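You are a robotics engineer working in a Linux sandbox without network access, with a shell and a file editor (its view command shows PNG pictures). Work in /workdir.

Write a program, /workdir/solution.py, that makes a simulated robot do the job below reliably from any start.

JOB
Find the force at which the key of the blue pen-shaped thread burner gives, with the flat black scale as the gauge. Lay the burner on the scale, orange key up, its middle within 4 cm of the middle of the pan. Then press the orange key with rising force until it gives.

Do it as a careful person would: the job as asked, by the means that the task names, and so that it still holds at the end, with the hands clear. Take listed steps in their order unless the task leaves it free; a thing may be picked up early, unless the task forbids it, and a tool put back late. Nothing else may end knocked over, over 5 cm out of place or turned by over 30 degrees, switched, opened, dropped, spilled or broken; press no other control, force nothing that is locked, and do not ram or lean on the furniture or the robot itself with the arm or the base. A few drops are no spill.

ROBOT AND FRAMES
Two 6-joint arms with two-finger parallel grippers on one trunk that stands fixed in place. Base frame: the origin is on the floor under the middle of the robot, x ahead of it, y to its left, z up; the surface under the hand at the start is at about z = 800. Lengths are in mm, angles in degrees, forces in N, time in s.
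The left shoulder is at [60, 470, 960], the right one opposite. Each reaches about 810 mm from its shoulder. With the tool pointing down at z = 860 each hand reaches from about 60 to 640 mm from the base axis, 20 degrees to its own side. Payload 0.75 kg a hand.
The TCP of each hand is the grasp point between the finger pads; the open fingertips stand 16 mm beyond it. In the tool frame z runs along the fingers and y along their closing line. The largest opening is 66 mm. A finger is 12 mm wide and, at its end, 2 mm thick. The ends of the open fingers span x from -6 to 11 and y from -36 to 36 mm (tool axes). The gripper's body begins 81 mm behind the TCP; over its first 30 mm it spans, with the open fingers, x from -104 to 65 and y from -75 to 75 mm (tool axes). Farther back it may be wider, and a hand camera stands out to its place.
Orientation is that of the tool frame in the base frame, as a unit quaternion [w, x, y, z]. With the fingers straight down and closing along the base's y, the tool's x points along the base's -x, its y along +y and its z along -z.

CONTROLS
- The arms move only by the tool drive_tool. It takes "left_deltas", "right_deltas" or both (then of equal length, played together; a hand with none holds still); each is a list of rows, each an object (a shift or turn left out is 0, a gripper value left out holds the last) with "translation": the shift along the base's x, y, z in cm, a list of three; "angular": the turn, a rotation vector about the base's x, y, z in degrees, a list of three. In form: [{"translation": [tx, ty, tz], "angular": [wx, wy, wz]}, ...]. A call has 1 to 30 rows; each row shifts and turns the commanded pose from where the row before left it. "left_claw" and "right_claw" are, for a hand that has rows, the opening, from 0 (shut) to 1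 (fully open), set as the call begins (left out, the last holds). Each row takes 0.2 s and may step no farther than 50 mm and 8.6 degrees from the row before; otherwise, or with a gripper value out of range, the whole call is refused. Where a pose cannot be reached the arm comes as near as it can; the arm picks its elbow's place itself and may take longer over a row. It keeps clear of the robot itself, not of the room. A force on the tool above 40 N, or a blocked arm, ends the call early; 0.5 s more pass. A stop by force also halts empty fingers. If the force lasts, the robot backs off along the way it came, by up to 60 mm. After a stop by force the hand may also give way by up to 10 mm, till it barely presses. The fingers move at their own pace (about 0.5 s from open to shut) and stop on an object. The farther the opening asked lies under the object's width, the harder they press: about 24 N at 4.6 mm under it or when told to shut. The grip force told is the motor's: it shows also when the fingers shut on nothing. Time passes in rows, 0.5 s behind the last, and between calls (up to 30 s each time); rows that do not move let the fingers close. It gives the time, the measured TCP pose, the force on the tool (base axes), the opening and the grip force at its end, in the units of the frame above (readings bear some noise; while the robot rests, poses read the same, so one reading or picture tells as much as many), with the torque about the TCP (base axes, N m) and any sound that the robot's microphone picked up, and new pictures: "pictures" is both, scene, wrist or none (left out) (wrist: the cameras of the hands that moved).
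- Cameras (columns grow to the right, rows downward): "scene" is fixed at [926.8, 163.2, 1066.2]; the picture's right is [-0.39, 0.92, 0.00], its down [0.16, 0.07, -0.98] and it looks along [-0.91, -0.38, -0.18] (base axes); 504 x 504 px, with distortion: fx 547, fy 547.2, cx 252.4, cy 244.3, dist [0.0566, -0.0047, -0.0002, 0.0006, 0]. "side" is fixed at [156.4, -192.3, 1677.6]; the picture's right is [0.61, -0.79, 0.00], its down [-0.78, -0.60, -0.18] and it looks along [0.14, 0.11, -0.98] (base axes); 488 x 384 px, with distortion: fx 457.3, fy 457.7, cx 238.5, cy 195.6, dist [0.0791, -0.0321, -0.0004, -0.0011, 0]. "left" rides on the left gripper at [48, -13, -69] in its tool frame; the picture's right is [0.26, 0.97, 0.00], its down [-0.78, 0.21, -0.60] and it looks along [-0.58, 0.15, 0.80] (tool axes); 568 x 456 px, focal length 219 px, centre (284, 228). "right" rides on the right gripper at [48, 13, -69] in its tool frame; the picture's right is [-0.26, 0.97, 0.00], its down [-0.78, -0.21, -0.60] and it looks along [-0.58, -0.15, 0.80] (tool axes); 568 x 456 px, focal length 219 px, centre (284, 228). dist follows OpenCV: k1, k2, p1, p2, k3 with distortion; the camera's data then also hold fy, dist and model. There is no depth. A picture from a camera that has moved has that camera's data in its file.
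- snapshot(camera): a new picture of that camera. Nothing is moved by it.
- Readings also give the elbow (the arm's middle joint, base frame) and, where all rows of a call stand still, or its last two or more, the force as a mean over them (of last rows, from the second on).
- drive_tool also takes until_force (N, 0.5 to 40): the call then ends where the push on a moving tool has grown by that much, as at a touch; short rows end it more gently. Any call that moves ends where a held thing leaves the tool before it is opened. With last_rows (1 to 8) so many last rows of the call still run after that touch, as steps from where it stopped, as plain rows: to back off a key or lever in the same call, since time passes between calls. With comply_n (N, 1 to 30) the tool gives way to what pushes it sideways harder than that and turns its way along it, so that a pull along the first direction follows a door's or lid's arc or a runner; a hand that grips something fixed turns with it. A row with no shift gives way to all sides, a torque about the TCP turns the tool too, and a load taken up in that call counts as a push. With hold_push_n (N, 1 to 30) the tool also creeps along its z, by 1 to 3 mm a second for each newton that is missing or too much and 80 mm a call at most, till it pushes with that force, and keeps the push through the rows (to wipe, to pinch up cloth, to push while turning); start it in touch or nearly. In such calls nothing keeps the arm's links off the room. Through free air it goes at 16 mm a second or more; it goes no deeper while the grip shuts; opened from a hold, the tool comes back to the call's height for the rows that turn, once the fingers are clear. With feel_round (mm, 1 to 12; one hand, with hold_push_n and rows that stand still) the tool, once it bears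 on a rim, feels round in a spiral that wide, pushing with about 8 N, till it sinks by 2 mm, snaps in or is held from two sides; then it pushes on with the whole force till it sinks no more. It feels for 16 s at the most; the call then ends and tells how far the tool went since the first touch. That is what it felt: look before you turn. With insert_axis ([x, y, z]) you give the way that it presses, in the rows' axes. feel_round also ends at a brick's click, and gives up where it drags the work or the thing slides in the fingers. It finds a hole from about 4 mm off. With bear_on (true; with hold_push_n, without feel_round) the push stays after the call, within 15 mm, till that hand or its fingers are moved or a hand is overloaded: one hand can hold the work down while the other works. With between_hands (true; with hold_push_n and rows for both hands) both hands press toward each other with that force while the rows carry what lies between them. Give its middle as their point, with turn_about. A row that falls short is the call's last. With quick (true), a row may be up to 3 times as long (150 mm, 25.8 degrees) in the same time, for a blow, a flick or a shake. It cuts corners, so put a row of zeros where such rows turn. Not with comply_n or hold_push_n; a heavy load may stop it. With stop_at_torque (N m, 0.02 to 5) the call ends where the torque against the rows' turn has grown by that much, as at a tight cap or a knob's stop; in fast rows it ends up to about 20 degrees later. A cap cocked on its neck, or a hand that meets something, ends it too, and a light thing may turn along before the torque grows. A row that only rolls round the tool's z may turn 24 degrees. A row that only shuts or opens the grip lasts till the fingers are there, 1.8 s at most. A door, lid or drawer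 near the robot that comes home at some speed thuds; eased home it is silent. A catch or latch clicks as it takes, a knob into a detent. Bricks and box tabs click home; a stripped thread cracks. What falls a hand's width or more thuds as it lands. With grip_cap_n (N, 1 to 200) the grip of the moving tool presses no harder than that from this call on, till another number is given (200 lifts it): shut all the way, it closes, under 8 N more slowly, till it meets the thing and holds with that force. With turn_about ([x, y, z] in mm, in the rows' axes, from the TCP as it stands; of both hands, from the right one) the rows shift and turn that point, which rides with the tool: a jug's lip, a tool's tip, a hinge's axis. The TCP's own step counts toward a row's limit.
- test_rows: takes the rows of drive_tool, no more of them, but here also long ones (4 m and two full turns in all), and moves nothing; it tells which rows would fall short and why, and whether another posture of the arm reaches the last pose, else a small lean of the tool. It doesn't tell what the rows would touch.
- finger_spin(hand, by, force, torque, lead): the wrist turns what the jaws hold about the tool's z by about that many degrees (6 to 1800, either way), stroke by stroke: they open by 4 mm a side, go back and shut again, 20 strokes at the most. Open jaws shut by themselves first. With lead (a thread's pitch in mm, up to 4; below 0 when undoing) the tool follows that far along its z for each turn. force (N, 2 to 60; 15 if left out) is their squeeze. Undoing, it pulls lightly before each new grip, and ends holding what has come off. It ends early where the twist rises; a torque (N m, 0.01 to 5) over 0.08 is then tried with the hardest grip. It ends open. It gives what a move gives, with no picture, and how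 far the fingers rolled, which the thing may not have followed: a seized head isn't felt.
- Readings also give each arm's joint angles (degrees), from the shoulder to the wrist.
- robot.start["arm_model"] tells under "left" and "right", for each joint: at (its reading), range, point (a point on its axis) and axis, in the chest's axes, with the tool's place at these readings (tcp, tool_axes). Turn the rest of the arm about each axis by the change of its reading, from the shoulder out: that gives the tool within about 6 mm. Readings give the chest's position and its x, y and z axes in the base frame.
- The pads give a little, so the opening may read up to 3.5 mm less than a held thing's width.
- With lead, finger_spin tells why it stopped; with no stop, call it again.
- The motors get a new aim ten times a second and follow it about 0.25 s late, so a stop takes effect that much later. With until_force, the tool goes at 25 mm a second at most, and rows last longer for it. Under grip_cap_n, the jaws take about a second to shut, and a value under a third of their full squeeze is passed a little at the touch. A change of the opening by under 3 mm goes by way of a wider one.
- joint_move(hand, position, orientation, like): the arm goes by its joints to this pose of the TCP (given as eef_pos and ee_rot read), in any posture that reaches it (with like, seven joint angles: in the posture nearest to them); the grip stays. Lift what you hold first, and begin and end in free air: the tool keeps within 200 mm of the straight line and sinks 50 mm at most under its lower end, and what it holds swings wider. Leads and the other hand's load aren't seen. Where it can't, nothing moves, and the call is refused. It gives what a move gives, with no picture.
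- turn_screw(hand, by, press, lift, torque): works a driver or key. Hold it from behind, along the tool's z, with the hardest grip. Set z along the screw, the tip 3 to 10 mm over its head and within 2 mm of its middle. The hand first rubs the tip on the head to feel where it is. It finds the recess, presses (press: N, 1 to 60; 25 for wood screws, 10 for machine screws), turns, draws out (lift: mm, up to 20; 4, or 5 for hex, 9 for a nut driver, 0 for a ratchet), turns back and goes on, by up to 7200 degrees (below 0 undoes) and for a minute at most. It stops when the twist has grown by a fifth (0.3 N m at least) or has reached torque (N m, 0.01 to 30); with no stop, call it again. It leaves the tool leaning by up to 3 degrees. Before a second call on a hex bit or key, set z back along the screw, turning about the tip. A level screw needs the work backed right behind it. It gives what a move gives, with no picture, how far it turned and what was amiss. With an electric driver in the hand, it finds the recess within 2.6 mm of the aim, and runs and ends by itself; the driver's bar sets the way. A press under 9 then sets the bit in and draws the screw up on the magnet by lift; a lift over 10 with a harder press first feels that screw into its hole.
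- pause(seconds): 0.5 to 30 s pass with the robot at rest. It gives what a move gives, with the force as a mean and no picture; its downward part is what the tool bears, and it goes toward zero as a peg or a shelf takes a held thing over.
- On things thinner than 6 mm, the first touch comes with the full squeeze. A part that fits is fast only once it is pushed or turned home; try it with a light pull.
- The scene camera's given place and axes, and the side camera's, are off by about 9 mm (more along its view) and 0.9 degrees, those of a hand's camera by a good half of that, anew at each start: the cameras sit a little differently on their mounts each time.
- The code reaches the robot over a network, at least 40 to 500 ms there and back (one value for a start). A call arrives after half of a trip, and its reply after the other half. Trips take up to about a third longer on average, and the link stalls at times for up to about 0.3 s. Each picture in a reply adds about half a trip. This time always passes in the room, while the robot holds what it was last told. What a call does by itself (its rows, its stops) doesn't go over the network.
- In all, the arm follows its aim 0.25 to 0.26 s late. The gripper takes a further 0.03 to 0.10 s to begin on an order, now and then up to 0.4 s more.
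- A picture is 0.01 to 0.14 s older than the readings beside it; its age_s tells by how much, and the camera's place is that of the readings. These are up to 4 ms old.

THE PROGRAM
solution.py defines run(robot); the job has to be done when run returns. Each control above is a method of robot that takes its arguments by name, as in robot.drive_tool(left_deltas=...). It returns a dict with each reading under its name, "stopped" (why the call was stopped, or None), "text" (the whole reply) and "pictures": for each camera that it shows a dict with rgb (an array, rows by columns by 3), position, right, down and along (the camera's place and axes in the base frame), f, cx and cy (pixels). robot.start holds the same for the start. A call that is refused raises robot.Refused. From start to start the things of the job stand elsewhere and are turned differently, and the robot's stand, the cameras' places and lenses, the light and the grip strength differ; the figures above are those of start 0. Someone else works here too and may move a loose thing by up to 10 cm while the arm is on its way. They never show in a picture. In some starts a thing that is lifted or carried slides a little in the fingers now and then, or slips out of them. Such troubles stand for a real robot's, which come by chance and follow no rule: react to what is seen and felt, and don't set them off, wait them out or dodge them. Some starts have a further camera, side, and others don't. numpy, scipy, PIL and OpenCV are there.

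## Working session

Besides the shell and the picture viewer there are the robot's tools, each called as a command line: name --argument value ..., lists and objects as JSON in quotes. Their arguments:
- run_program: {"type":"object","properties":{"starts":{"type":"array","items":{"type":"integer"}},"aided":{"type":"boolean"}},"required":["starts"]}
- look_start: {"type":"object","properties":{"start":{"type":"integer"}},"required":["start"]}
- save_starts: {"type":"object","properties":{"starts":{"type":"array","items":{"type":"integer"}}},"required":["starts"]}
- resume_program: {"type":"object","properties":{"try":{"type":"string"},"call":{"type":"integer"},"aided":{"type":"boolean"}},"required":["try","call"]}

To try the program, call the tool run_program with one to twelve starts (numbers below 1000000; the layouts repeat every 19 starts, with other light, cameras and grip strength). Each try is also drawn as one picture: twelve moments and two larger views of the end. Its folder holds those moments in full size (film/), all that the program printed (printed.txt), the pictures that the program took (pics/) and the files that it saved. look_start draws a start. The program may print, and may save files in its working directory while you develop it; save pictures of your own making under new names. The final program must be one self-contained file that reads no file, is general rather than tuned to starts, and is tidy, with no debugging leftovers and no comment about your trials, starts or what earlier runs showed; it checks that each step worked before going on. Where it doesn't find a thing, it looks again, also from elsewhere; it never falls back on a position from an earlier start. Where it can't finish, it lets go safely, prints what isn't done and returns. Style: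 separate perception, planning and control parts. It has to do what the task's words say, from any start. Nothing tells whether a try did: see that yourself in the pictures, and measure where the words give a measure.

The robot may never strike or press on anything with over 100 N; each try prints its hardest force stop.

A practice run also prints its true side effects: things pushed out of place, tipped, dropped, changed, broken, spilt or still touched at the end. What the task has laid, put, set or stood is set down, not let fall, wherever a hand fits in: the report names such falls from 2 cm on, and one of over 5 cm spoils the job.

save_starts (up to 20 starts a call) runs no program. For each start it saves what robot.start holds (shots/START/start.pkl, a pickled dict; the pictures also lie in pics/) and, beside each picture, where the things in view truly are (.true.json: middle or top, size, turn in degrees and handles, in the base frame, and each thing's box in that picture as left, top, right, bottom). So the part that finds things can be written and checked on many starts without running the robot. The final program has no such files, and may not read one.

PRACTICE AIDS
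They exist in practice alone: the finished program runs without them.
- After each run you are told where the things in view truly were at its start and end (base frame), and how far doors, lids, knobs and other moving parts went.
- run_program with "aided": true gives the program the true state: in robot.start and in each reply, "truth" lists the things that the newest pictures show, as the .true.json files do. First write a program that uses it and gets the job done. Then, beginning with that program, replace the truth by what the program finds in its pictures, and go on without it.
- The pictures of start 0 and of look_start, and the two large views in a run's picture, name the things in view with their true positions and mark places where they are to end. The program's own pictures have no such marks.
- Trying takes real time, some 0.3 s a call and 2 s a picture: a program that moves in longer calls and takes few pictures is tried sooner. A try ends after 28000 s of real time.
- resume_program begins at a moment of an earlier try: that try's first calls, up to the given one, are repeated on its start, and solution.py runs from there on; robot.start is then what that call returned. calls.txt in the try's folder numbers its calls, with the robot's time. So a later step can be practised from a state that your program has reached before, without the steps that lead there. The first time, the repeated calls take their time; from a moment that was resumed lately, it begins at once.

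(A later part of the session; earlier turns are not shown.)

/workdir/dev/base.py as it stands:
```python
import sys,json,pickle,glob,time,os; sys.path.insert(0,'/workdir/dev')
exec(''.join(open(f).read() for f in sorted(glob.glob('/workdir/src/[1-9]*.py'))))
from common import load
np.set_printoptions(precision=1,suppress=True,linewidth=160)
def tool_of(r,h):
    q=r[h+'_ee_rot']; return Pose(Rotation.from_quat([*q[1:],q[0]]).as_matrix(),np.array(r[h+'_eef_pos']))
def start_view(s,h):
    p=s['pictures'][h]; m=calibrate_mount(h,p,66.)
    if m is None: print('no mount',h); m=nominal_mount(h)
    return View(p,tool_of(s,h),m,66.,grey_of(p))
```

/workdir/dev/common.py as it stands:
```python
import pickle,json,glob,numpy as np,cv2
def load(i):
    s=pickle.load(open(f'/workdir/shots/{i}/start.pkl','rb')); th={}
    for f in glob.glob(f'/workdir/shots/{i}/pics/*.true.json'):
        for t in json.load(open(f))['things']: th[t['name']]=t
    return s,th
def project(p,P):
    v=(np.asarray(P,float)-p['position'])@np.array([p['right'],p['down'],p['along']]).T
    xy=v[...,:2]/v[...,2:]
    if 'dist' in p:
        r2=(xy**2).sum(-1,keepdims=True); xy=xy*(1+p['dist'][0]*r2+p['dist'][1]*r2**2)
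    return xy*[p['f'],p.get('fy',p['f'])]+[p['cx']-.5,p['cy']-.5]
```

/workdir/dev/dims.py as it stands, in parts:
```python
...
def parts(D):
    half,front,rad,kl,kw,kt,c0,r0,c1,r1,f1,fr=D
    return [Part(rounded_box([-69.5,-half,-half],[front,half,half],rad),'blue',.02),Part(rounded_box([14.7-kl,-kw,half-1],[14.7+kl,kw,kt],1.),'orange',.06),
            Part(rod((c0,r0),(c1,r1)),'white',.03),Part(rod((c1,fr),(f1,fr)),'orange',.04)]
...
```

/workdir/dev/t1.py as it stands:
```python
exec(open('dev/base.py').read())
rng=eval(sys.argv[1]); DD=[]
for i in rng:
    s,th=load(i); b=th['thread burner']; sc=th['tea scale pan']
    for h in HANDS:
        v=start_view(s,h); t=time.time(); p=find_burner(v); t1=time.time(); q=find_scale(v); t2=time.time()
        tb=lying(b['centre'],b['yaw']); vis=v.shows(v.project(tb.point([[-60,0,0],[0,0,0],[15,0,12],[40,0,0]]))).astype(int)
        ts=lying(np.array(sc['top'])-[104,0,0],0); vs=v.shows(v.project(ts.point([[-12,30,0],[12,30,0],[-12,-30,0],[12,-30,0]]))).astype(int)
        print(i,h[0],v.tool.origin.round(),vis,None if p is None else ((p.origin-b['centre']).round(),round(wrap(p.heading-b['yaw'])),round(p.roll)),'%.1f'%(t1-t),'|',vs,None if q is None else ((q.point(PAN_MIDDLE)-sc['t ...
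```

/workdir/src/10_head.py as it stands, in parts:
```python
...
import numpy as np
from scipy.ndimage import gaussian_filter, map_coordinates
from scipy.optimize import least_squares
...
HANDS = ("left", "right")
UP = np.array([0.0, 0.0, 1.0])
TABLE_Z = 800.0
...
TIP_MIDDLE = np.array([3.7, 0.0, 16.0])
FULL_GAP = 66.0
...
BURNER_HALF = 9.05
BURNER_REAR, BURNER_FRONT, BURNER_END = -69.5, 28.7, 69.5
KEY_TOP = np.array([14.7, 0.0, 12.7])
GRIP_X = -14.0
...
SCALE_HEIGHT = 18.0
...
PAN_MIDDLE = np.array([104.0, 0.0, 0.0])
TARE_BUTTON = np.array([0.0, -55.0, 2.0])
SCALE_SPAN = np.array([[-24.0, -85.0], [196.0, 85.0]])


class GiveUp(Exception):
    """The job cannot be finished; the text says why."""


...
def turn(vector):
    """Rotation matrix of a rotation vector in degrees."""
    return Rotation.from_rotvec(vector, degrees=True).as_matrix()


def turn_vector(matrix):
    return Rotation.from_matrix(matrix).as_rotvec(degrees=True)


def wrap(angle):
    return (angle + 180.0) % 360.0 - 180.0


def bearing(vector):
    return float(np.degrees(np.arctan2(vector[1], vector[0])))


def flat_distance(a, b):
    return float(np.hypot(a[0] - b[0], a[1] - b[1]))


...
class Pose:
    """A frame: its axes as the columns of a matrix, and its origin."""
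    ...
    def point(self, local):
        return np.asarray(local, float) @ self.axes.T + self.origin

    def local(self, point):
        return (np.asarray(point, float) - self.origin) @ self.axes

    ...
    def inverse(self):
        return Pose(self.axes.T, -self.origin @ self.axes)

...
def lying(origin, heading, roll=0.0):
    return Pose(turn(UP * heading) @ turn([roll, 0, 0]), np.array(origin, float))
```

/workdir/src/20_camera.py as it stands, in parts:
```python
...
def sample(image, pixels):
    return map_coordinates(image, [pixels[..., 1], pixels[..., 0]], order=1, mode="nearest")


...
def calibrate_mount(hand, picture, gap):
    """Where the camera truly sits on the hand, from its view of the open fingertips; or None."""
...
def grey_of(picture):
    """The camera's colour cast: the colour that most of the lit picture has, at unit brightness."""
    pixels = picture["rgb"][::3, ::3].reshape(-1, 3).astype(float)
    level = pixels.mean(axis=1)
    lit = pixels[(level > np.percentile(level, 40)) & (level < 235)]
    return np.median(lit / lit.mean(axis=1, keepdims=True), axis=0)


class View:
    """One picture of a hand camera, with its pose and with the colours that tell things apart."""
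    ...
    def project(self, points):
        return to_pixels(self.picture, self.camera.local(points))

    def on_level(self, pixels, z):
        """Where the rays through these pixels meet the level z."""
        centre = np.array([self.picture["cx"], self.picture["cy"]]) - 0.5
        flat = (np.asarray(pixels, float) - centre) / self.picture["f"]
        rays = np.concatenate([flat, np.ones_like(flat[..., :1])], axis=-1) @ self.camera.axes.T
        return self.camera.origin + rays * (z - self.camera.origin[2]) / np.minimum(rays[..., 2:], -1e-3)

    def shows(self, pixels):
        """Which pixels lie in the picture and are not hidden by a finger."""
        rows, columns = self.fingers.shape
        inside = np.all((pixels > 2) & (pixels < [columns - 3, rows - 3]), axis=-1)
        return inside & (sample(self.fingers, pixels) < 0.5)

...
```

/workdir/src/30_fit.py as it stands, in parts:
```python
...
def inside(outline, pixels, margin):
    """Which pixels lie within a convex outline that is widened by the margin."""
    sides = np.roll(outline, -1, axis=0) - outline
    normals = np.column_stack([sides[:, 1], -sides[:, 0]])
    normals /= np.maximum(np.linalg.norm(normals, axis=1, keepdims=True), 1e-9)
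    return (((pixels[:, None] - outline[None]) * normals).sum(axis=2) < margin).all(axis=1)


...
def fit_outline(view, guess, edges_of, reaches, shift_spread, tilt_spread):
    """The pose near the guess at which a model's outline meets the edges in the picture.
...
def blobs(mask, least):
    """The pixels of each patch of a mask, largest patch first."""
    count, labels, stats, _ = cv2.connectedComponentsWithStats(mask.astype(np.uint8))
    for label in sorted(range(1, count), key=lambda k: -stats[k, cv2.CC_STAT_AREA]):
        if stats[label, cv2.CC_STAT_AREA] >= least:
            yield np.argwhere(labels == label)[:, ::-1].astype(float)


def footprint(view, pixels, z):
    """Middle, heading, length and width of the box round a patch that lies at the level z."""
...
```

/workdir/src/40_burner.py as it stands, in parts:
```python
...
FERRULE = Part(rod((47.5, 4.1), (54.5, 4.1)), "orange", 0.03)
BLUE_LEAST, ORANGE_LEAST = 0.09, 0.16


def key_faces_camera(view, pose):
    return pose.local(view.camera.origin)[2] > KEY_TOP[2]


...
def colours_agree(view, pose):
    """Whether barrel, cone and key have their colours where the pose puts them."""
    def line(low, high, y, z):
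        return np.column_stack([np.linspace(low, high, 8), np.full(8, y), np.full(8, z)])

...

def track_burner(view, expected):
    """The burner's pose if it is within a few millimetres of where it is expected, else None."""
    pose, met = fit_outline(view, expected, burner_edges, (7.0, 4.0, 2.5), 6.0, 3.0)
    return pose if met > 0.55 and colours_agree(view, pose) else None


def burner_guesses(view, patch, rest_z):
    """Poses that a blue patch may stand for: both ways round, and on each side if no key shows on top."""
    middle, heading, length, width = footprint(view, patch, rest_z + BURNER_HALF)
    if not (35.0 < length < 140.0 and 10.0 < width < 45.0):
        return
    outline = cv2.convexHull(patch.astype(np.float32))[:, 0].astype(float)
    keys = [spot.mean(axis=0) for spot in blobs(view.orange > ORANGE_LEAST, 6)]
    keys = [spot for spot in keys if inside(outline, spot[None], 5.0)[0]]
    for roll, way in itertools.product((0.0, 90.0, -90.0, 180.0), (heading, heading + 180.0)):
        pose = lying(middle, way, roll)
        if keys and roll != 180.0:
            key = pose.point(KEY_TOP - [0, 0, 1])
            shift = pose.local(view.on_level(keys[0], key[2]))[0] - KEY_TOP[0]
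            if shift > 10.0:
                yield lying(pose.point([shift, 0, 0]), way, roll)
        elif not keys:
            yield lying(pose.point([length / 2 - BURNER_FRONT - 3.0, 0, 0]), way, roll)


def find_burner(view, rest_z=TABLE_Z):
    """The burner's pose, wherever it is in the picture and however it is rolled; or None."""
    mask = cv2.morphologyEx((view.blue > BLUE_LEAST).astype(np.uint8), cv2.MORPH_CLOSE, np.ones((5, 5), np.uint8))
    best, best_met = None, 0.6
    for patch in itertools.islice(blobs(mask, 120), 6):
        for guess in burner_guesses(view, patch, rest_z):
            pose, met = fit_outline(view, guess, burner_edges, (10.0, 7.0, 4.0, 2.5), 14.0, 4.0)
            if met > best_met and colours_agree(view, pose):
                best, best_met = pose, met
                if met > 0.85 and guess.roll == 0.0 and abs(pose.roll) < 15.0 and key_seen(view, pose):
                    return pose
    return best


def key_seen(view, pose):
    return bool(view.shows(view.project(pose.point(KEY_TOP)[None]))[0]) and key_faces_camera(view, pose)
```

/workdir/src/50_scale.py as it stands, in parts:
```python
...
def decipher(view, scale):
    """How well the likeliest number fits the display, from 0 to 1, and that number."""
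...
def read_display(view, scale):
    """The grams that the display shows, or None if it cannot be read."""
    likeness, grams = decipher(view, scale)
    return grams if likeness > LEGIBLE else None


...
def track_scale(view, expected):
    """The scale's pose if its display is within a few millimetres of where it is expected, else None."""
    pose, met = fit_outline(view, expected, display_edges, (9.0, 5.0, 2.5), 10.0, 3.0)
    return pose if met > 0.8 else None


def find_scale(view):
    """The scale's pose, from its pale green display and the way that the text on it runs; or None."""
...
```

View /workdir/pics/g.png

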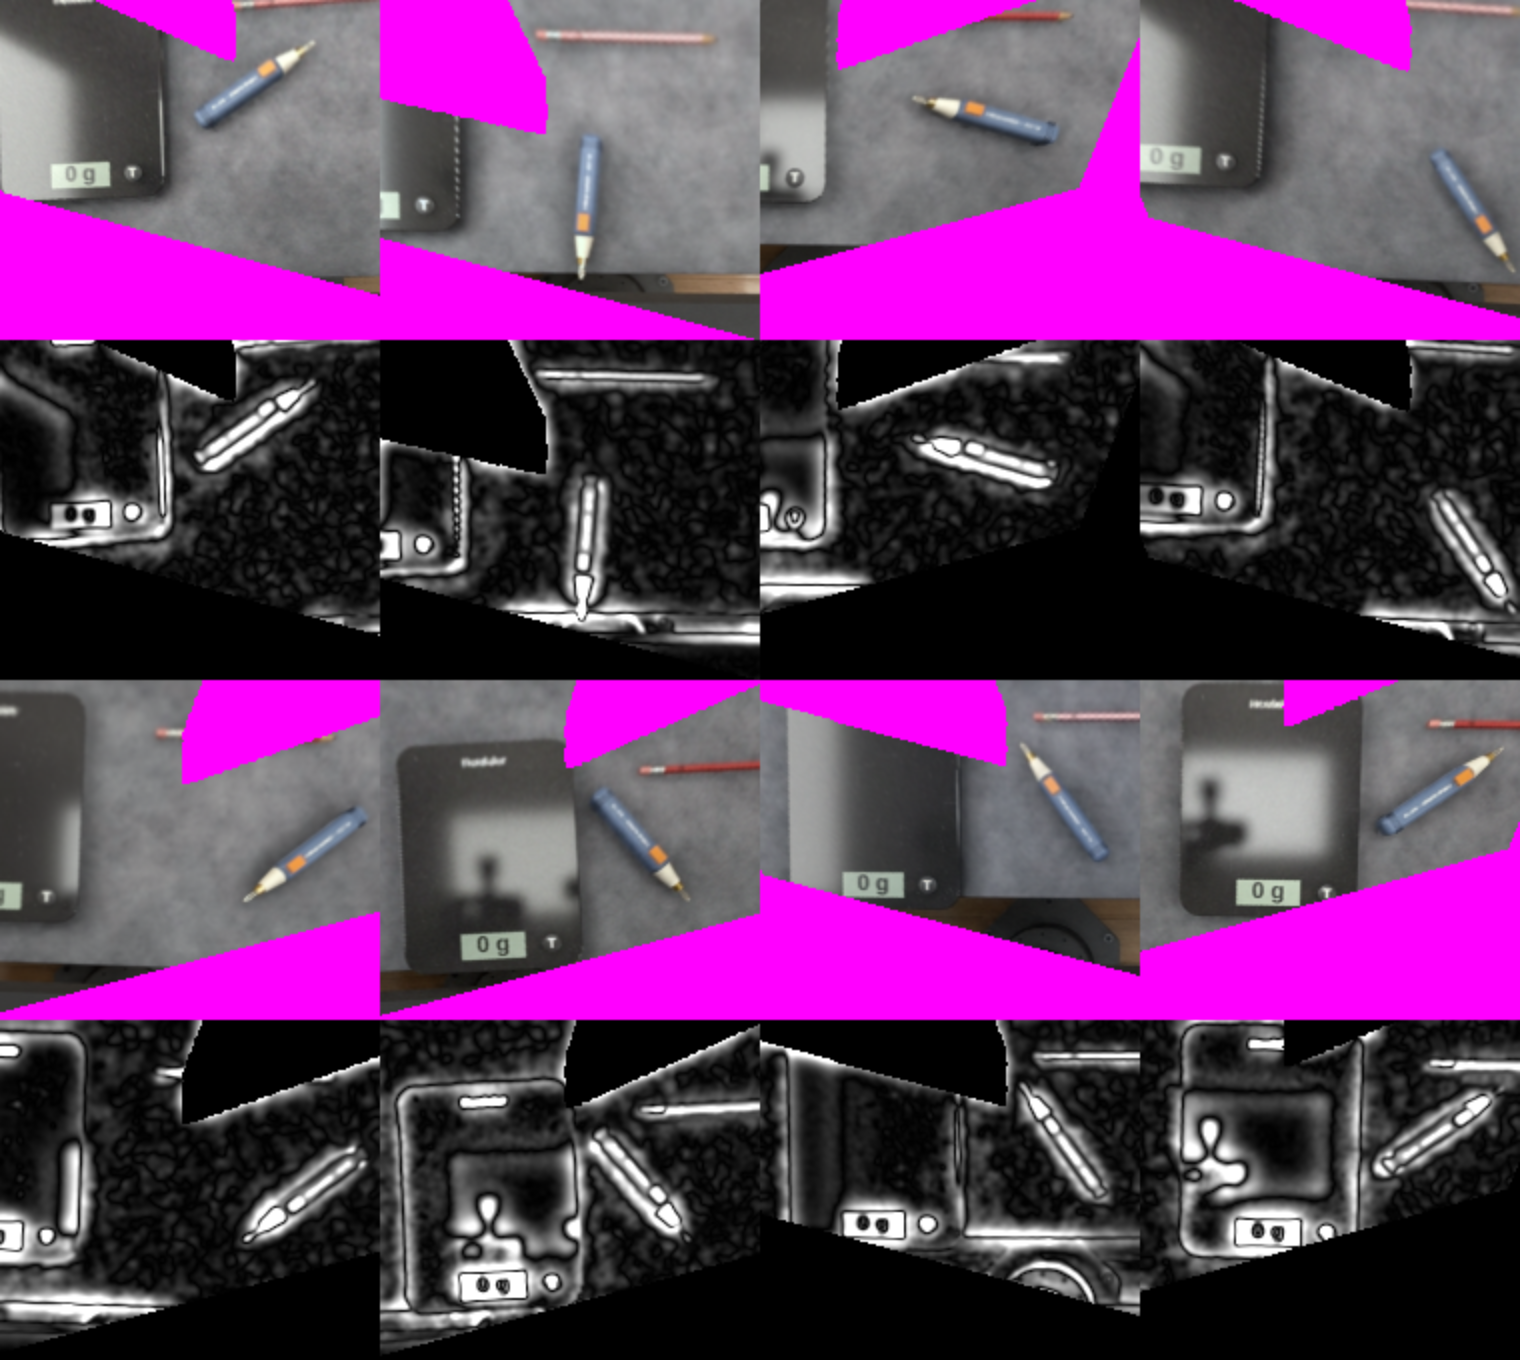

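```bash
cd /workdir; cat > dev/t8.py <<'EOF'
exec(open('dev/base.py').read())
rng=np.random.default_rng(0)
M=[]
for i in range(19):
    s,th=load(i); M.append((s['pictures']['right'],calibrate_mount('right',s['pictures']['right'],66.)))
print([round(p['f']) for p,m in M])
sc=lying([0,0,818],0)
txt=np.array([[x,y,0] for x in (-5,3,10) for y in np.linspace(-26,26,9)])
for name,z,gap in (('place',822,18.6),('carry',846,18.6),('press',838,0),('hover',850,46)):
  for d in (85,95,105,115,125):
    out=[]
    for rel in range(80,135,5):
        ok=0
        for p,m in M:
            ax=turn(rng.normal(0,2.5,3)*[1,1,0])@turn(UP*(180-rel))@np.diag([1.,-1,-1]); tip=np.array([d,0,z]); tool=Pose(ax,tip-ax@TIP_MIDDLE)
            v=View.__new__(View); v.picture=p; v.tool=tool; v.gap=gap; v.camera=tool@m; v.rgb=p['rgb']
            ok+=v.shows(v.project(sc.point(txt))).all()
        out.append(ok)
    print(name,d,dict(zip(range(80,135,5),map(int,out))))
EOF
python dev/t8.py
```

```text
[219, 219, 219, 219, 219, 219, 219, 219, 219, 219, 219, 219, 219, 219, 219, 219, 219, 219, 219]
place 85 {80: 19, 85: 8, 90: 0, 95: 0, 100: 0, 105: 0, 110: 0, 115: 0, 120: 0, 125: 0, 130: 0}
place 95 {80: 16, 85: 13, 90: 0, 95: 0, 100: 0, 105: 0, 110: 0, 115: 0, 120: 0, 125: 0, 130: 0}
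place 105 {80: 13, 85: 17, 90: 7, 95: 0, 100: 0, 105: 0, 110: 0, 115: 0, 120: 0, 125: 0, 130: 0}
place 115 {80: 5, 85: 6, 90: 11, 95: 1, 100: 0, 105: 0, 110: 0, 115: 0, 120: 0, 125: 0, 130: 0}
place 125 {80: 4, 85: 5, 90: 7, 95: 3, 100: 0, 105: 0, 110: 0, 115: 0, 120: 0, 125: 0, 130: 0}
carry 85 {80: 19, 85: 17, 90: 6, 95: 0, 100: 0, 105: 0, 110: 0, 115: 0, 120: 0, 125: 0, 130: 0}
carry 95 {80: 19, 85: 18, 90: 14, 95: 2, 100: 0, 105: 0, 110: 0, 115: 0, 120: 0, 125: 0, 130: 0}
carry 105 {80: 19, 85: 19, 90: 14, 95: 5, 100: 0, 105: 0, 110: 0, 115: 0, 120: 0, 125: 0, 130: 0}
carry 115 {80: 18, 85: 19, 90: 18, 95: 10, 100: 1, 105: 0, 110: 0, 115: 0, 120: 0, 125: 0, 130: 0}
carry 125 {80: 15, 85: 14, 90: 18, 95: 14, 100: 1, 105: 0, 110: 0, 115: 0, 120: 0, 125: 0, 130: 0}
press 85 {80: 19, 85: 19, 90: 15, 95: 6, 100: 0, 105: 0, 110: 0, 115: 0, 120: 0, 125: 0, 130: 0}
press 95 {80: 19, 85: 19, 90: 19, 95: 11, 100: 0, 105: 0, 110: 0, 115: 0, 120: 0, 125: 0, 130: 0}
press 105 {80: 19, 85: 19, 90: 19, 95: 13, 100: 5, 105: 0, 110: 0, 115: 0, 120: 0, 125: 0, 130: 0}
press 115 {80: 16, 85: 18, 90: 19, 95: 16, 100: 6, 105: 0, 110: 0, 115: 0, 120: 0, 125: 0, 130: 0}
press 125 {80: 10, 85: 15, 90: 19, 95: 18, 100: 7, 105: 1, 110: 0, 115: 0, 120: 0, 125: 0, 130: 0}
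hover 85 {80: 18, 85: 9, 90: 0, 95: 0, 100: 0, 105: 0, 110: 0, 115: 0, 120: 0, 125: 0, 130: 0}
hover 95 {80: 19, 85: 12, 90: 1, 95: 0, 100: 0, 105: 0, 110: 0, 115: 0, 120: 0, 125: 0, 130: 0}
hover 105 {80: 19, 85: 18, 90: 3, 95: 0, 100: 0, 105: 0, 110: 0, 115: 0, 120: 0, 125: 0, 130: 0}
hover 115 {80: 18, 85: 19, 90: 10, 95: 0, 100: 0, 105: 0, 110: 0, 115: 0, 120: 0, 125: 0, 130: 0}
hover 125 {80: 18, 85: 18, 90: 13, 95: 0, 100: 0, 105: 0, 110: 0, 115: 0, 120: 0, 125: 0, 130: 0}
```

```bash
cd /workdir; python - <<'EOF'
s=open('src/40_burner.py').read()
a=s.index('def track_burner')
s=s[:a]+'''def track_burner(view, expected):
    """The burner's pose if it is within a few millimetres of where it is expected, else None."""
    pose, met = fit_outline(view, expected, burner_edges, (7.0, 4.0, 2.5), 6.0, 3.0)
    return pose if met > 0.6 and colours_agree(view, pose) else None


def track_held_burner(view, expected):
    """The burner's pose between the fingers, also where it has slid or swung in them; or None."""
    slides = sorted(itertools.product((0.0, 12.0, -12.0), (0.0, -6.0), (0.0, 15.0, -15.0, 30.0, -30.0)),
                    key=np.linalg.norm)
    grip = Pose(np.eye(3), np.array([GRIP_X, 0.0, 0.0]))
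    for along, down, swing in slides:
        guess = expected @ grip @ Pose(turn([0.0, swing, 0.0]), np.array([along, 0.0, down])) @ grip.inverse()
        pose, met = fit_outline(view, guess, burner_edges, (12.0, 7.0, 4.0, 2.5), 6.0, 4.0)
        if met > 0.7 and colours_agree(view, pose):
            return pose
    return None


def burner_guesses(view, patch, rest_z):
    """Poses that a blue patch may stand for: either way round, and rolled every way."""
    middle, heading, length, width = footprint(view, patch, rest_z + BURNER_HALF)
    if not (25.0 < length < 140.0 and 10.0 < width < 45.0) or flat_distance(middle, view.camera.origin) > SIGHT:
        return
    outline = cv2.convexHull(patch.astype(np.float32))[:, 0].astype(float)
    keys = [spot.mean(axis=0) for spot in blobs(view.orange > ORANGE_LEAST, 6)]
    keys = [spot for spot in keys if inside(outline, spot[None], 5.0)[0]]
    for roll, way in itertools.product((0.0, 90.0, -90.0, 180.0), (heading, heading + 180.0)):
        pose = lying(middle, way, roll)
        if not keys:
            yield lying(pose.point([length / 2 - BURNER_FRONT - 3.0, 0, 0]), way, roll)
        elif roll != 180.0:
            key = pose.point(KEY_TOP - [0, 0, 1])
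            shift = pose.local(view.on_level(keys[0], key[2]))[0] - KEY_TOP[0]
            if length / 2 - KEY_TOP[0] - shift < 25.0:
                yield lying(pose.point([shift, 0, 0]), way, roll)


def find_burner(view):
    """The burner's pose, wherever in the picture it lies and however it is rolled; or None."""
    mask = cv2.morphologyEx((view.blue > BLUE_LEAST).astype(np.uint8), cv2.MORPH_CLOSE, np.ones((5, 5), np.uint8))
    best, best_met = None, 0.65
    for patch, rest_z in itertools.product(itertools.islice(blobs(mask, 120), 5), (TABLE_Z, TABLE_Z + SCALE_HEIGHT)):
        for guess in burner_guesses(view, patch, rest_z):
            pose, met = fit_outline(view, guess, burner_edges, (10.0, 7.0, 4.0, 2.5), 14.0, 4.0)
            if met > best_met and colours_agree(view, pose):
                best, best_met = pose, met
                if met > 0.85 and key_is_up(pose) and key_seen(view, pose):
                    return pose
    return best


def key_is_up(pose):
    return pose.axes[2, 2] > 0.94


def key_seen(view, pose):
    return bool(view.shows(view.project(pose.point(KEY_TOP)[None]))[0]) and key_faces_camera(view, pose)
'''
s=s.replace('BLUE_LEAST, ORANGE_LEAST = 0.09, 0.16','BLUE_LEAST, ORANGE_LEAST = 0.09, 0.16\nSIGHT = 450.0')
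open('src/40_burner.py','w').write(s)
EOF
cat > src/55_table.py <<'EOF'


# ======================================================================================
# Perception: free room on the table
# ======================================================================================

class FreeRoom:
    """How far each spot of the table near the burner is from other things, edges and unseen parts."""
    CELL, CORNER, CELLS = 2.0, np.array([140.0, -260.0]), (190, 260)

    def __init__(self, view, burner, scale):
        places = self.CORNER + self.CELL * np.moveaxis(np.indices(self.CELLS), 0, -1)
        places = np.dstack([places, np.full(self.CELLS, burner.origin[2] - BURNER_HALF)])
        pixels = view.project(places)
        colours = np.log(np.dstack([sample(view.rgb[..., k], pixels) for k in range(3)]) + 20.0)
        detail = gaussian_filter(colours, (1, 1, 0)) - gaussian_filter(colours, (5, 5, 0))
        taken = np.linalg.norm(detail, axis=-1) > 0.2
        taken &= ~(np.abs(burner.local(places)[..., :2]) < [BURNER_END + 12.0, BURNER_HALF + 20.0]).all(axis=-1)
        on_scale = scale.local(places)[..., :2]
        taken |= ((on_scale > SCALE_SPAN[0]) & (on_scale < SCALE_SPAN[1])).all(axis=-1) | ~view.shows(pixels)
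        self.distance = self.CELL * distance_transform_edt(~taken)

    def at(self, points):
        cells = (points[..., :2] - self.CORNER) / self.CELL
        return map_coordinates(self.distance, np.moveaxis(cells, -1, 0), order=1)
EOF
sed -i 's/from scipy.ndimage import gaussian_filter, map_coordinates/from scipy.ndimage import distance_transform_edt, gaussian_filter, map_coordinates/' src/10_head.py
cat > src/60_plan.py <<'EOF'


# ======================================================================================
# Planning
# ======================================================================================

SIDE = {"left": 1.0, "right": -1.0}
REACH = 568.0           # from the shoulder, measured level, for work with the fingers pointing down
ARM_LENGTH, WRIST_HEIGHT, WRIST_RANGE = 592.0, 236.0, 168.0
GAUGE_ANGLE = 83.0      # from a hand's camera round to the display, for the camera to see all of the text
GRIP_DEPTH = 4.5        # of the fingertips under the burner's axis
OFF_MIDDLE_PLANNED, OFF_MIDDLE_ALLOWED, OFF_MIDDLE_IN_PASSING = 22.0, 32.0, 52.0


def other(hand):
    return HANDS[1 - HANDS.index(hand)]


def shoulder(hand):
    return np.array([60.0, 470.0 * SIDE[hand], 960.0])


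def stretch(hand, point):
    return flat_distance(point, shoulder(hand))


def nearest_hand(point):
    return min(HANDS, key=lambda hand: stretch(hand, point))


def within_reach(hand, tip):
    """The nearest place at the same height that the fingertips reach while they point down."""
    from_shoulder = np.asarray(tip, float) - shoulder(hand)
    limit = np.sqrt(ARM_LENGTH ** 2 - (from_shoulder[2] + WRIST_HEIGHT) ** 2)
    share = min(1.0, limit / stretch(hand, tip))
    return shoulder(hand) + from_shoulder * [share, share, 1.0]


def pointing_down(heading):
    """Tool axes with the fingers straight down and the camera on the side of the heading."""
    return turn(UP * heading) @ np.diag([1.0, -1.0, -1.0])


def wrist_angle(hand, point, heading):
    return wrap(heading - 180.0 - bearing(point - shoulder(hand)))


def twist_between(hand, start, start_heading, end, end_heading):
    """The turn about the vertical from one heading to another, the way round that the wrist allows."""
    swing = wrap(bearing(end - shoulder(hand)) - bearing(start - shoulder(hand)))
    return swing + wrist_angle(hand, end, end_heading) - wrist_angle(hand, start, start_heading)


def grip_point(burner):
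    return burner.point([GRIP_X, 0.0, 0.0]) - GRIP_DEPTH * UP


def grip_turn(hand, burner):
    """The hand's heading less the burner's: 0 with the camera over the nose, if the wrist turns that far."""
    return 0.0 if abs(wrist_angle(hand, grip_point(burner), burner.heading)) < WRIST_RANGE else 180.0


def gauge_heading(hand, tip, scale):
    """The heading at which a hand that works at this place on the pan has the display in view."""
    return bearing(scale.origin - tip) + SIDE[hand] * GAUGE_ANGLE


def off_middle(burner, scale):
    return flat_distance(burner.origin, scale.point(PAN_MIDDLE))


def laid_well(burner, scale):
    """Whether the burner lies key up near the middle of the pan, where a hand reaches its key."""
    key = burner.point(KEY_TOP)
    return (key_is_up(burner) and off_middle(burner, scale) < OFF_MIDDLE_ALLOWED
            and stretch(nearest_hand(key), key) < REACH + 12.0)


def places_on_pan(hand, turned, scale):
    """Poses on the pan, in the scale's frame, at which this hand can lay the burner; the best first."""
    shifts = np.array(list(itertools.product(np.arange(-40.0, 9.0, 2.0), np.arange(-52.0, 53.0, 2.0), [0.0])))
    for shift in sorted(shifts, key=lambda shift: np.linalg.norm(shift - [-6.0, 0.0, 0.0])):
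        middle = PAN_MIDDLE + shift + BURNER_HALF * UP
        heading = -90.0 * SIDE[hand] - turned
        for _ in range(2):
            grip = scale.point(grip_point(lying(middle, heading)))
            heading = gauge_heading(hand, grip, scale) - scale.heading - turned
        if stretch(hand, grip) < REACH:
            yield lying(middle, heading)


def plan_place_on_pan(hand, turned, scale):
    """Where on the pan this hand lays the burner: for good, or else for the other hand to move on; or None."""
    passing = None
    for place in places_on_pan(hand, turned, scale):
        burner = scale @ place
        key, off = burner.point(KEY_TOP), off_middle(burner, scale)
        if off < OFF_MIDDLE_PLANNED and stretch(nearest_hand(key), key) < REACH + 4.0:
            return place
        if passing is None and off < OFF_MIDDLE_IN_PASSING and stretch(other(hand), grip_point(burner)) < REACH - 6.0:
            passing = place
    return passing


def plan_place_on_table(hand, turned, burner, room):
    """The freest pose on the table, in reach of both hands, at which to pass the burner on; or None."""
    body = np.array([[x, 0.0, 0.0] for x in np.linspace(BURNER_REAR, BURNER_END - 10.0, 9)])
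    fingers = np.array([[GRIP_X, y, 0.0] for y in (-20.0, 20.0)])
    best, best_score = None, 0.0
    for x, y, heading in itertools.product(range(260, 380, 6), range(-60, 61, 6), range(-180, 180, 15)):
        grip = np.array([x, y, burner.origin[2]])
        longest = max(stretch(each, grip) for each in HANDS)
        if longest < REACH - 4.0 and abs(wrist_angle(hand, grip, heading + turned)) < WRIST_RANGE - 8.0:
            place = lying(grip, heading) @ lying([-GRIP_X, 0.0, 0.0], 0.0)
            free = room.at(place.point(np.vstack([body, fingers]))).min() - BURNER_HALF
            score = min(free, 25.0) + 0.1 * (REACH - longest) + 3.0 * (grip_turn(other(hand), place) == 0.0)
            if free > 4.0 and score > best_score:
                best, best_score = place, score
    return best


def lookouts(near):
    """Hands and places from which to search the table, beginning over a likely spot if there is one."""
    places = [] if near is None else [np.array([near[0] + 10.0, near[1], 960.0])]
    places += [np.array([x, y, 1010.0]) for x, y in ((300, -210), (300, 110), (400, -250), (400, 200),
                                                     (330, -480), (330, 420), (500, -330), (500, 330))]
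    return [(nearest_hand(place), place) for place in places]
EOF
cat > src/70_arm.py <<'EOF'


# ======================================================================================
# Control: one arm
# ======================================================================================

OPEN_GAP, SQUEEZE = 44.0, 20.0
TRAVEL_Z = TABLE_Z + 85.0


class Arm:
    """One arm with its gripper and camera.

    The soft joints leave the tool some way off its command. So each shift is reckoned from where the
    tool is read to be, and the steps that need it are closed over the camera's view.
    """

    def __init__(self, robot, hand):
        self.robot, self.hand, self.parked = robot, hand, False
        self.mount = self.grey = self.view = None
        self.take_in(robot.start)
        self.aim = self.tool.axes

    def take_in(self, reply):
        w, x, y, z = reply[self.hand + "_ee_rot"]
        self.tool = Pose(Rotation.from_quat([x, y, z, w]).as_matrix(), np.array(reply[self.hand + "_eef_pos"], float))
        self.gap = float(reply[self.hand + "_finger_gap"])
        self.heard_click = any(line.startswith("heard") and "click" in line for line in reply["text"].splitlines())
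        picture = reply["pictures"].get(self.hand)
        if picture is not None and self.mount is None and self.gap > FULL_GAP - 2.0:
            self.mount, self.grey = calibrate_mount(self.hand, picture, self.gap), grey_of(picture)
        known = picture is not None and self.mount is not None
        self.view = View(picture, self.tool, self.mount, self.gap, self.grey) if known else None

    @property
    def tip(self):
        return self.tool.point(TIP_MIDDLE)

    def drive(self, shift=(0, 0, 0), twist=0.0, lean=(0, 0, 0), gap=None, pace=30.0, rest=1, look=True):
        """Shifts the command, twists it about the vertical and leans it, in one call; then rests some rows."""
        count = max(int(np.ceil(max(np.linalg.norm(shift) / pace, np.hypot(twist, np.linalg.norm(lean)) / 8.0))), 1)
        path = [turn(UP * twist * share) @ turn(np.multiply(lean, share)) for share in np.linspace(0.0, 1.0, count + 1)]
        rows = [{"translation": (np.divide(shift, 10.0 * count)).tolist(), "angular": turn_vector(b @ a.T).tolist()}
                for a, b in zip(path, path[1:])] + [{"translation": [0.0, 0.0, 0.0]}] * rest
        order = {} if gap is None else {self.hand + "_claw": gap / FULL_GAP, "grip_cap_n": SQUEEZE}
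        self.parked, self.aim = False, path[-1] @ self.aim
        for first in range(0, len(rows), 30):
            order[self.hand + "_deltas"] = rows[first:first + 30]
            reply = self.robot.drive_tool(pictures="wrist" if look and first + 30 >= len(rows) else "none", **order)
            self.take_in(reply)
            if reply["stopped"]:
                self.aim = self.tool.axes
                raise Disturbed(f"the {self.hand} arm was stopped ({reply['stopped']})")

    def look(self):
        self.drive(rest=0)

    def twist_to(self, tip, heading):
        return twist_between(self.hand, self.tip, bearing(self.aim[:, 0]), np.asarray(tip, float), heading)

    def go(self, tip, heading=None, **options):
        """Moves the fingertips straight to a place. With a heading, the tool is also set upright and turned to it."""
        tip = within_reach(self.hand, tip)
        if heading is None:
            return self.drive(tip - self.tip, **options)
        twist = self.twist_to(tip, heading)
        lean = turn_vector(pointing_down(heading - twist) @ self.aim.T)
        end = tip - turn(UP * twist) @ turn(lean) @ self.tool.axes @ TIP_MIDDLE
        return self.drive(end - self.tool.origin, twist, lean, **options)

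    def rise_to(self, z, **options):
        """Goes straight up until the fingertips are at this height; the joints give way only by degrees."""
        place = np.array([*self.tip[:2], z])
        for _ in range(4):
            if self.tip[2] < z - 5.0:
                self.go(place + 4.0 * UP, **options)

    def travel(self, tip, heading, **options):
        """Goes to a place above the things on the table, rising clear of them first."""
        self.rise_to(TRAVEL_Z - 5.0, rest=0, look=False)
        self.go(tip, heading, **{"rest": 2, **options})

    def park(self):
        if not self.parked:
            self.travel([290.0, 390.0 * SIDE[self.hand], 990.0], 180.0, rest=0, look=False)
            self.parked = True

    def calibrate(self):
        """Finds the camera's mount over other parts of the table if the first picture did not tell it."""
        for x, y in ((300.0, 200.0), (280.0, 350.0), (350.0, 280.0), (260.0, 120.0)):
            if self.mount is None:
                self.travel([x, y * SIDE[self.hand], 930.0], 180.0, gap=FULL_GAP, rest=4)
        if self.mount is None:
            raise GiveUp(f"the {self.hand} camera does not show its fingertips")
EOF
cat > src/80_job.py <<'EOF'


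# ======================================================================================
# Control: the job
# ======================================================================================

CARRY_Z = TABLE_Z + 40.0            # of the burner's underside: over the scale, yet low in case it slips
UNDERSIDE = np.array([[BURNER_REAR + 4.0, 0.0, -BURNER_HALF], [BURNER_FRONT - 4.0, 0.0, -BURNER_HALF],
                      [BURNER_END, 0.0, -1.0]])
TOUCH_GRAMS, MOST_GRAMS = 5, 900


def underside(burner, support):
    """The height of the burner's lowest point over a support."""
    return float(support.local(burner.point(UNDERSIDE))[:, 2].min())


class Job:
    def __init__(self, robot):
        self.arms = {hand: Arm(robot, hand) for hand in HANDS}
        self.active = None
        self.burner = self.scale = self.hold = self.last_seen = None
        self.gives_at = None

    # ---- Knowing where things are

    def use(self, hand):
        """The arm for the next step, with the other one out of its way."""
        self.arms[other(hand)].park()
        self.active = self.arms[hand]
        self.active.calibrate()
        return self.active

    def search(self):
        """Finds burner and scale, from where the cameras are or else from one lookout after another."""
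        views = [arm.view for arm in (self.arms["right"], self.arms["left"]) if arm.view is not None]
        for hand, place in lookouts(self.last_seen) + [(None, None)]:
            for view in views:
                self.burner = self.burner or find_burner(view)
                self.scale = self.scale or find_scale(view)
            if self.burner and self.scale:
                return
            if hand is not None:
                self.use(hand).travel(place, 180.0, gap=FULL_GAP)
                views = [self.active.view]
        raise GiveUp("the burner cannot be seen" if self.burner is None else "the scale cannot be seen")

    def see_burner(self, arm, leeway=30.0):
        """Takes the burner's pose from the arm's newest picture; it must be about where it was."""
        before = self.burner
        self.burner = track_burner(arm.view, before) or find_burner(arm.view)
        self.last_seen = (self.burner or before).origin
        if self.burner is None:
            raise Disturbed("the burner is not where it was")
        if flat_distance(self.burner.origin, before.origin) > leeway or abs(wrap(self.burner.heading - before.heading)) > 12.0:
            raise Disturbed("the burner has moved")
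        return self.burner

    def see_scale(self, arm):
        """Takes the scale's pose from the arm's newest picture; tells whether that shows the display."""
        scale = find_scale(arm.view) or track_scale(arm.view, self.scale)
        self.scale = scale or self.scale
        return scale is not None

    def see_held(self, arm):
        """Checks that the burner is still in the hand, and notes how it sits there now."""
        if arm.gap < 12.0:
            raise Disturbed("the burner is not between the fingers")
        self.burner = track_held_burner(arm.view, arm.tool @ self.hold) or arm.tool @ self.hold
        self.hold, self.last_seen = arm.tool.inverse() @ self.burner, self.burner.origin
        return self.burner

    # ---- Laying the burner on the scale

    def move_burner(self):
        """Brings the burner to the middle of the pan, or as a first leg into the other hand's reach."""
        grip = grip_point(self.burner)
        able = [hand for hand in HANDS if stretch(hand, grip) < REACH + 8.0] or [nearest_hand(grip)]
        hand = min(able, key=lambda each: stretch(each, self.scale.point(PAN_MIDDLE)))
        arm, turned = self.use(hand), grip_turn(hand, self.burner)
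        on_pan = plan_place_on_pan(hand, turned, self.scale)
        on_table = None if on_pan else self.find_passing_place(arm, turned)
        self.pick_up(arm, turned)
        if on_pan:
            self.lay_on_pan(arm, turned, on_pan)
        else:
            self.lay_on_table(arm, turned, on_table)
        self.let_go(arm)
        arm.look()
        self.see_burner(arm)
        self.see_scale(arm)

    def find_passing_place(self, arm, turned):
        for x in (320.0, 350.0, 290.0):
            arm.travel([x, 70.0 * SIDE[arm.hand], 990.0], 180.0, gap=FULL_GAP)
            self.burner = find_burner(arm.view) or self.burner
            self.see_scale(arm)
            place = plan_place_on_table(arm.hand, turned, self.burner, FreeRoom(arm.view, self.burner, self.scale))
            if place:
                return place
        raise GiveUp("there is no free place at which to pass the burner from hand to hand")

    def pick_up(self, arm, turned):
        """Comes down over the barrel by sight, behind the key, and grips it."""
        grip = grip_point(self.burner)
        arm.travel([*grip[:2], TRAVEL_Z], self.burner.heading + turned, gap=OPEN_GAP)
        self.see_burner(arm, leeway=45.0)
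        for height, aside, above in ((28.0, 4.0, 10.0), (0.0, 3.0, 2.0)):
            for _ in range(6):
                goal = grip_point(self.burner) + height * UP
                if flat_distance(goal, arm.tip) < aside and abs(arm.tip[2] - goal[2]) < above:
                    break
                arm.go(goal, self.burner.heading + turned, pace=12.0)
                self.see_burner(arm, leeway=15.0)
            if flat_distance(grip_point(self.burner), arm.tip) > 7.0:
                raise Disturbed("the fingers did not get over the barrel")
        self.hold, self.table_z = arm.tool.inverse() @ self.burner, self.burner.origin[2] - BURNER_HALF
        arm.drive(gap=0.0, rest=6)
        if not 15.0 < arm.gap < 23.0:
            raise Disturbed("the fingers did not close on the barrel")
        self.see_held(arm)

    def carry(self, arm, turned, goal):
        """Takes the burner over the goal in short stages, low, and looks at it after each."""
        level = lying([0.0, 0.0, CARRY_Z], 0.0)
        for _ in range(30):
            climb = -underside(self.burner, level)
            way = (grip_point(goal) - grip_point(self.burner)) * [1.0, 1.0, 0.0]
            twist = arm.twist_to(arm.tip + way, goal.heading + turned)
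            if np.linalg.norm(way) < 10.0 and abs(twist) < 3.0:
                return
            share = 0.0 if climb > 9.0 else 1.0 / max(1.0, np.linalg.norm(way) / 60.0, abs(twist) / 48.0)
            arm.go(arm.tip + share * way + climb * UP, bearing(arm.aim[:, 0]) + share * twist, pace=15.0)
            self.see_held(arm)
        raise Disturbed("the hand did not get to the place for the burner")

    def lay_on_pan(self, arm, turned, place):
        """Levels the burner over its place and lowers it until the scale shows a load."""
        self.carry(arm, turned, self.scale @ place)
        if not self.see_scale(arm):
            self.look_for_scale_with_burner(arm, turned, place)
        for _ in range(40):
            goal, height = self.scale @ place, underside(self.burner, self.scale)
            way = (goal.origin - self.burner.origin) * [1.0, 1.0, 0.0]
            grams = read_display(arm.view, self.scale)
            if height < 6.0 and grams != 0 and (grams or height < 0.0) or height < -4.0:
                return
            if height > 8.0:
                lean = np.degrees(np.cross(self.burner.axes[:, 2], self.scale.axes[:, 2]))
                fall = 0.0 if np.linalg.norm(way) > 12.0 else min(height - 5.0, 9.0)
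                arm.drive(within_reach(arm.hand, arm.tip + way - fall * UP) - arm.tip, lean=0.7 * lean, pace=8.0)
            else:
                arm.drive(-1.5 * UP)
            self.see_held(arm)
            self.see_scale(arm)
        raise Disturbed("the burner did not come to rest on the pan")

    def look_for_scale_with_burner(self, arm, turned, place):
        raise Disturbed("the scale is not where it was")

    def lay_on_table(self, arm, turned, place):
        """Lowers the burner until the table stops it."""
        self.carry(arm, turned, place)
        table, stalls = lying([0.0, 0.0, self.table_z], 0.0), 0
        for _ in range(25):
            height, before = underside(self.burner, table), arm.tip[2]
            if self.burner.origin[2] - BURNER_HALF < self.table_z - 3.0 or stalls == 2:
                return
            way = (place.origin - self.burner.origin) * [1.0, 1.0, 0.0] if height > 10.0 else np.zeros(3)
            arm.drive(way - np.clip(height - 6.0, 2.5, 12.0) * UP, pace=8.0)
            self.see_held(arm)
            stalls = stalls + 1 if height < 8.0 and before - arm.tip[2] < 1.0 else 0
        raise Disturbed("the burner did not come to rest on the table")

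    def let_go(self, arm):
        self.hold = None
        arm.drive(gap=OPEN_GAP, rest=4, look=False)
        arm.rise_to(TRAVEL_Z - 15.0, rest=0, look=False)

    # ---- Measuring

    def measure(self):
        """Sets the shut fingertips over the key, presses it and reads the force at which it gives."""
        key = self.burner.point(KEY_TOP)
        arm = self.use(nearest_hand(key))
        heading = gauge_heading(arm.hand, key, self.scale)
        if flat_distance(arm.tip, key) > 60.0:
            arm.travel([*key[:2], TRAVEL_Z], heading, gap=OPEN_GAP)
            self.see_burner(arm, leeway=45.0)
        for height, aside in ((22.0, 4.0), (9.0, 1.5)):
            for _ in range(5):
                self.see_scale(arm)
                key = self.burner.point(KEY_TOP)
                if flat_distance(key, arm.tip) < aside and -3.0 < arm.tip[2] - key[2] - height < 4.0:
                    break
                arm.go(key + height * UP, gauge_heading(arm.hand, key, self.scale), pace=8.0)
                self.see_burner(arm, leeway=15.0)
        if not laid_well(self.burner, self.scale):
            raise Disturbed("the burner does not lie well on the pan")
        key = self.burner.point(KEY_TOP)
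        arm.drive(gap=0.0, rest=6)
        weight = self.weigh(arm)
        if weight is None or weight < TOUCH_GRAMS:
            raise Disturbed("the scale does not show the burner's weight")
        self.gives_at = self.press(arm, key, weight), weight
        arm.rise_to(TRAVEL_Z - 15.0, rest=0, look=False)
        arm.drive(gap=OPEN_GAP, rest=4)
        self.see_burner(arm)
        self.see_scale(arm)

    def weigh(self, arm):
        self.see_scale(arm)
        return read_display(arm.view, self.scale)

    def press(self, arm, key, weight):
        """Goes down on the key in small steps until it clicks; returns the highest load up to then, in grams."""
        load = highest = 0
        for _ in range(200):
            height = arm.tip[2] - key[2]
            if highest > MOST_GRAMS or height < -12.0:
                break
            aside = (key - arm.tip) * [0.5, 0.5, 0.0] if flat_distance(key, arm.tip) > 1.0 and highest < TOUCH_GRAMS else 0.0
            fall = np.clip((height - 2.0) / 3.0, 0.3, 1.5) if highest < TOUCH_GRAMS else 0.2
            arm.drive(aside - fall * UP, rest=0)
            grams = self.weigh(arm)
            load = load if grams is None else grams - weight
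            highest = max(highest, load)
            if arm.heard_click:
                return highest
        raise Disturbed("the key did not give")

    # ---- The whole

    def recover(self):
        """Lets go, rises clear and forgets where the burner was."""
        arm = self.active
        self.let_go(arm)
        arm.look()
        self.burner = None

    def do(self):
        for _ in range(12):
            try:
                self.search()
                if not laid_well(self.burner, self.scale):
                    self.move_burner()
                elif self.gives_at is None:
                    self.measure()
                else:
                    return
            except Disturbed as trouble:
                print(f"Trying again: {trouble}.")
                self.recover()
        raise GiveUp("too many attempts")


def run(robot):
    job = Job(robot)
    try:
        job.do()
        load, weight = job.gives_at
        print(f"The key gives at {load} g, that is {load * 0.00981:.2f} N, on top of the burner's {weight} g.")
    except GiveUp as reason:
        print(f"Not done: {reason}.")
    for arm in job.arms.values():
        arm.park()
EOF
python - <<'EOF'
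s=open('/workdir/src/10_head.py').read()
s=s.replace('TARE_BUTTON = np.array([0.0, -55.0, 2.0])\n','')
s=s.replace('''class GiveUp(Exception):''','''class Disturbed(Exception):
    """A step did not go as planned; it can be tried again after a new look."""


class GiveUp(Exception):''')
open('/workdir/src/10_head.py','w').write(s)
EOF
cat > dev/trace.py <<'EOF'


# ---- development tracing
import pickle, sys, traceback
_run = run
class _Logged:
    def __init__(s, robot):
        s.r = robot; s.n = 0; s.log = []; s.start = robot.start; s.Refused = robot.Refused
    def drive_tool(s, **k):
        rep = s.r.drive_tool(**k); s.n += 1
        f = sys._getframe(2); names = []
        while f and len(names) < 3 and f.f_code.co_name not in ('do', 'run'):
            names.append(f.f_code.co_name); f = f.f_back
        h = 'left' if 'left_deltas' in k else 'right'
        d = 10 * np.sum([r['translation'] for r in k[h + '_deltas']], axis=0)
        s.log.append(dict(n=s.n, hand=h, by='<'.join(names), d=d, rep={a: b for a, b in rep.items() if a != 'pictures'},
                          pics={c: {a: b for a, b in p.items() if a != 'rgb'} for c, p in rep['pictures'].items()}, notes=[]))
        return rep
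    def note(s, t):
        if s.log: s.log[-1]['notes'].append(t)
def run(robot):
    global read_display
    np.set_printoptions(precision=1, suppress=True)
    R = _Logged(robot)
    def show(p): return None if p is None else '%s h%.0f p%.0f r%.0f' % (p.origin, p.heading, np.degrees(np.arcsin(p.axes[2, 0])), p.roll)
    def wrap_(name, text):
        f = getattr(Job, name)
        def g(self, *a, **k):
            try: return f(self, *a, **k)
            finally: R.note(text(self, *a))
        setattr(Job, name, g)
    wrap_('see_burner', lambda j, a: 'B %s' % show(j.burner))
    wrap_('see_scale', lambda j, a: 'S %s %.2f=%d' % (show(j.scale), *decipher(a.view, j.scale)))
    wrap_('see_held', lambda j, a: 'H %s u%.1f' % (show(Pose(np.diag([1., -1, -1]), np.zeros(3)) @ j.hold), underside(j.burner, lying([0, 0, 800], 0))))
    wrap_('search', lambda j: 'found B %s S %s' % (show(j.burner), show(j.scale)))
    try: _run(R)
    except Exception: print(traceback.format_exc())
    pickle.dump(R.log, open('log.pkl', 'wb'))
EOF
cat > dev/build.sh <<'EOF'
#!/bin/sh
cd /workdir; cat src/[1-9]*.py > solution.py; [ "$1" = final ] || cat dev/trace.py >> solution.py; python -c "import ast;ast.parse(open('solution.py').read())" && wc -l solution.py
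EOF
cat > dev/show.py <<'EOF'
import sys,pickle,glob,numpy as np
from scipy.spatial.transform import Rotation
np.set_printoptions(precision=1,suppress=True)
d=sorted(glob.glob('/workdir/runs/%03d_*'%int(sys.argv[1])))[0]; L=pickle.load(open(d+'/log.pkl','rb'))
lo=int(sys.argv[2]) if len(sys.argv)>2 else 0; hi=int(sys.argv[3]) if len(sys.argv)>3 else 9999
for e in L:
    if not lo<=e['n']<=hi: continue
    r=e['rep'];h=e['hand'];q=r[h+'_ee_rot'];R=Rotation.from_quat([*q[1:],q[0]]).as_matrix(); tip=np.array(r[h+'_eef_pos'])+R@[3.7,0,16]
    x=[l for l in r['text'].split('\n') if not l.startswith(('left_','right_','chest','time_s'))]
    print(e['n'],h[0],e['by'].replace('go<','').replace('rise_to','rise'),'d',e['d'],'t%.0f'%r['time_s'],tip,'h%.0f'%np.degrees(np.arctan2(R[1,0],R[0,0])),'Fz%.0f'%r[h+'_force'][2],'g%.0f'%r[h+'_finger_gap'],r['stopped'] or '',*x,*e['notes'])
EOF
chmod +x dev/build.sh; dev/build.sh; python dev/t1.py 'range(19)' | sed 's/array//g' | cut -d'|' -f1 | grep -v '\[0 0 0 0\] None' | cut -c1-90
```

```text
1125 solution.py
0 l [352.  35. 968.] [0 1 0 0] None 0.5 
0 r [ 379. -340. 1090.] [0 1 1 1] (([-3., -9.,  8.]), 1, -1) 0.1 
1 l [339. 103. 998.] [1 1 1 1] (([-9.,  4.,  4.]), -1, 0) 0.0 
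1 r [ 322. -147. 1050.] [1 1 1 1] (([  1., -19.,  -3.]), 2, -1) 0.1 
2 r [ 323. -348. 1092.] [1 1 1 1] (([22.,  6., -4.]), -2, -4) 0.1 
3 r [ 325. -385. 1019.] [1 1 1 0] (([ 2.,  5., 11.]), 2, 2) 0.1 
4 l [326. 139. 997.] [1 0 0 0] None 0.5 
4 r [ 266. -115. 1078.] [1 1 1 1] (([ 6., 14.,  5.]), 1, -1) 0.1 
5 l [ 284.   59. 1066.] [1 1 1 1] (([ 2.,  2., -1.]), 3, -3) 0.1 
5 r [ 311. -169. 1065.] [1 1 1 1] (([-9.,  9.,  8.]), -1, 0) 0.1 
7 l [ 313.  166. 1079.] [1 1 1 1] (([-12., -12.,  -8.]), -1, -2) 0.1 
7 r [341. -94. 969.] [1 1 1 1] (([-4., -3., -1.]), 0, -2) 0.1 
8 l [ 341.   97. 1044.] [1 1 1 1] (([ 2., -8.,  4.]), -1, 1) 0.1 
8 r [ 362. -210. 1045.] [1 1 1 1] (([  0., -16.,  -2.]), 0, -1) 0.1 
9 r [ 291. -355.  996.] [0 1 1 1] (([ 1., -6.,  2.]), -1, 1) 0.1 
11 l [349.  61. 968.] [0 0 0 0] (([ 12.,  27., -13.]), 1, -8) 0.1 
11 r [ 398. -369. 1022.] [1 0 0 0] None 0.5 
12 l [352.  44. 996.] [1 0 0 0] None 0.5 
12 r [ 294. -198. 1098.] [1 1 1 1] (([-2., 12.,  5.]), -3, -4) 0.1 
13 l [ 282.   68. 1066.] [1 1 1 1] (([-11.,  -6.,   6.]), -2, 1) 0.1 
13 r [ 352. -226.  997.] [1 1 1 0] None 0.2 
15 l [ 332.  125. 1018.] [0 1 1 1] (([  2., -14.,  26.]), 3, 2) 0.1 
15 r [ 328. -132.  999.] [1 1 1 1] (([ 4., -7., -2.]), -1, -2) 0.1 
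16 l [ 346.   78. 1008.] [0 1 1 1] (([-19.,  23.,  -3.]), -5, 7) 0.1 
16 r [ 304. -183. 1098.] [1 1 1 1] (([12., -9.,  2.]), 0, 1) 0.1 
17 r [ 363. -207. 1019.] [1 1 1 1] (([-0., -4., -2.]), 2, -1) 0.1 
18 l [287. -46. 970.] [1 1 1 1] (([-4., 21., -6.]), -2, -1) 0.1 
18 r [ 281. -345. 1038.] [1 1 1 1] (([5., 3., 3.]), -3, 0) 0.1 
```

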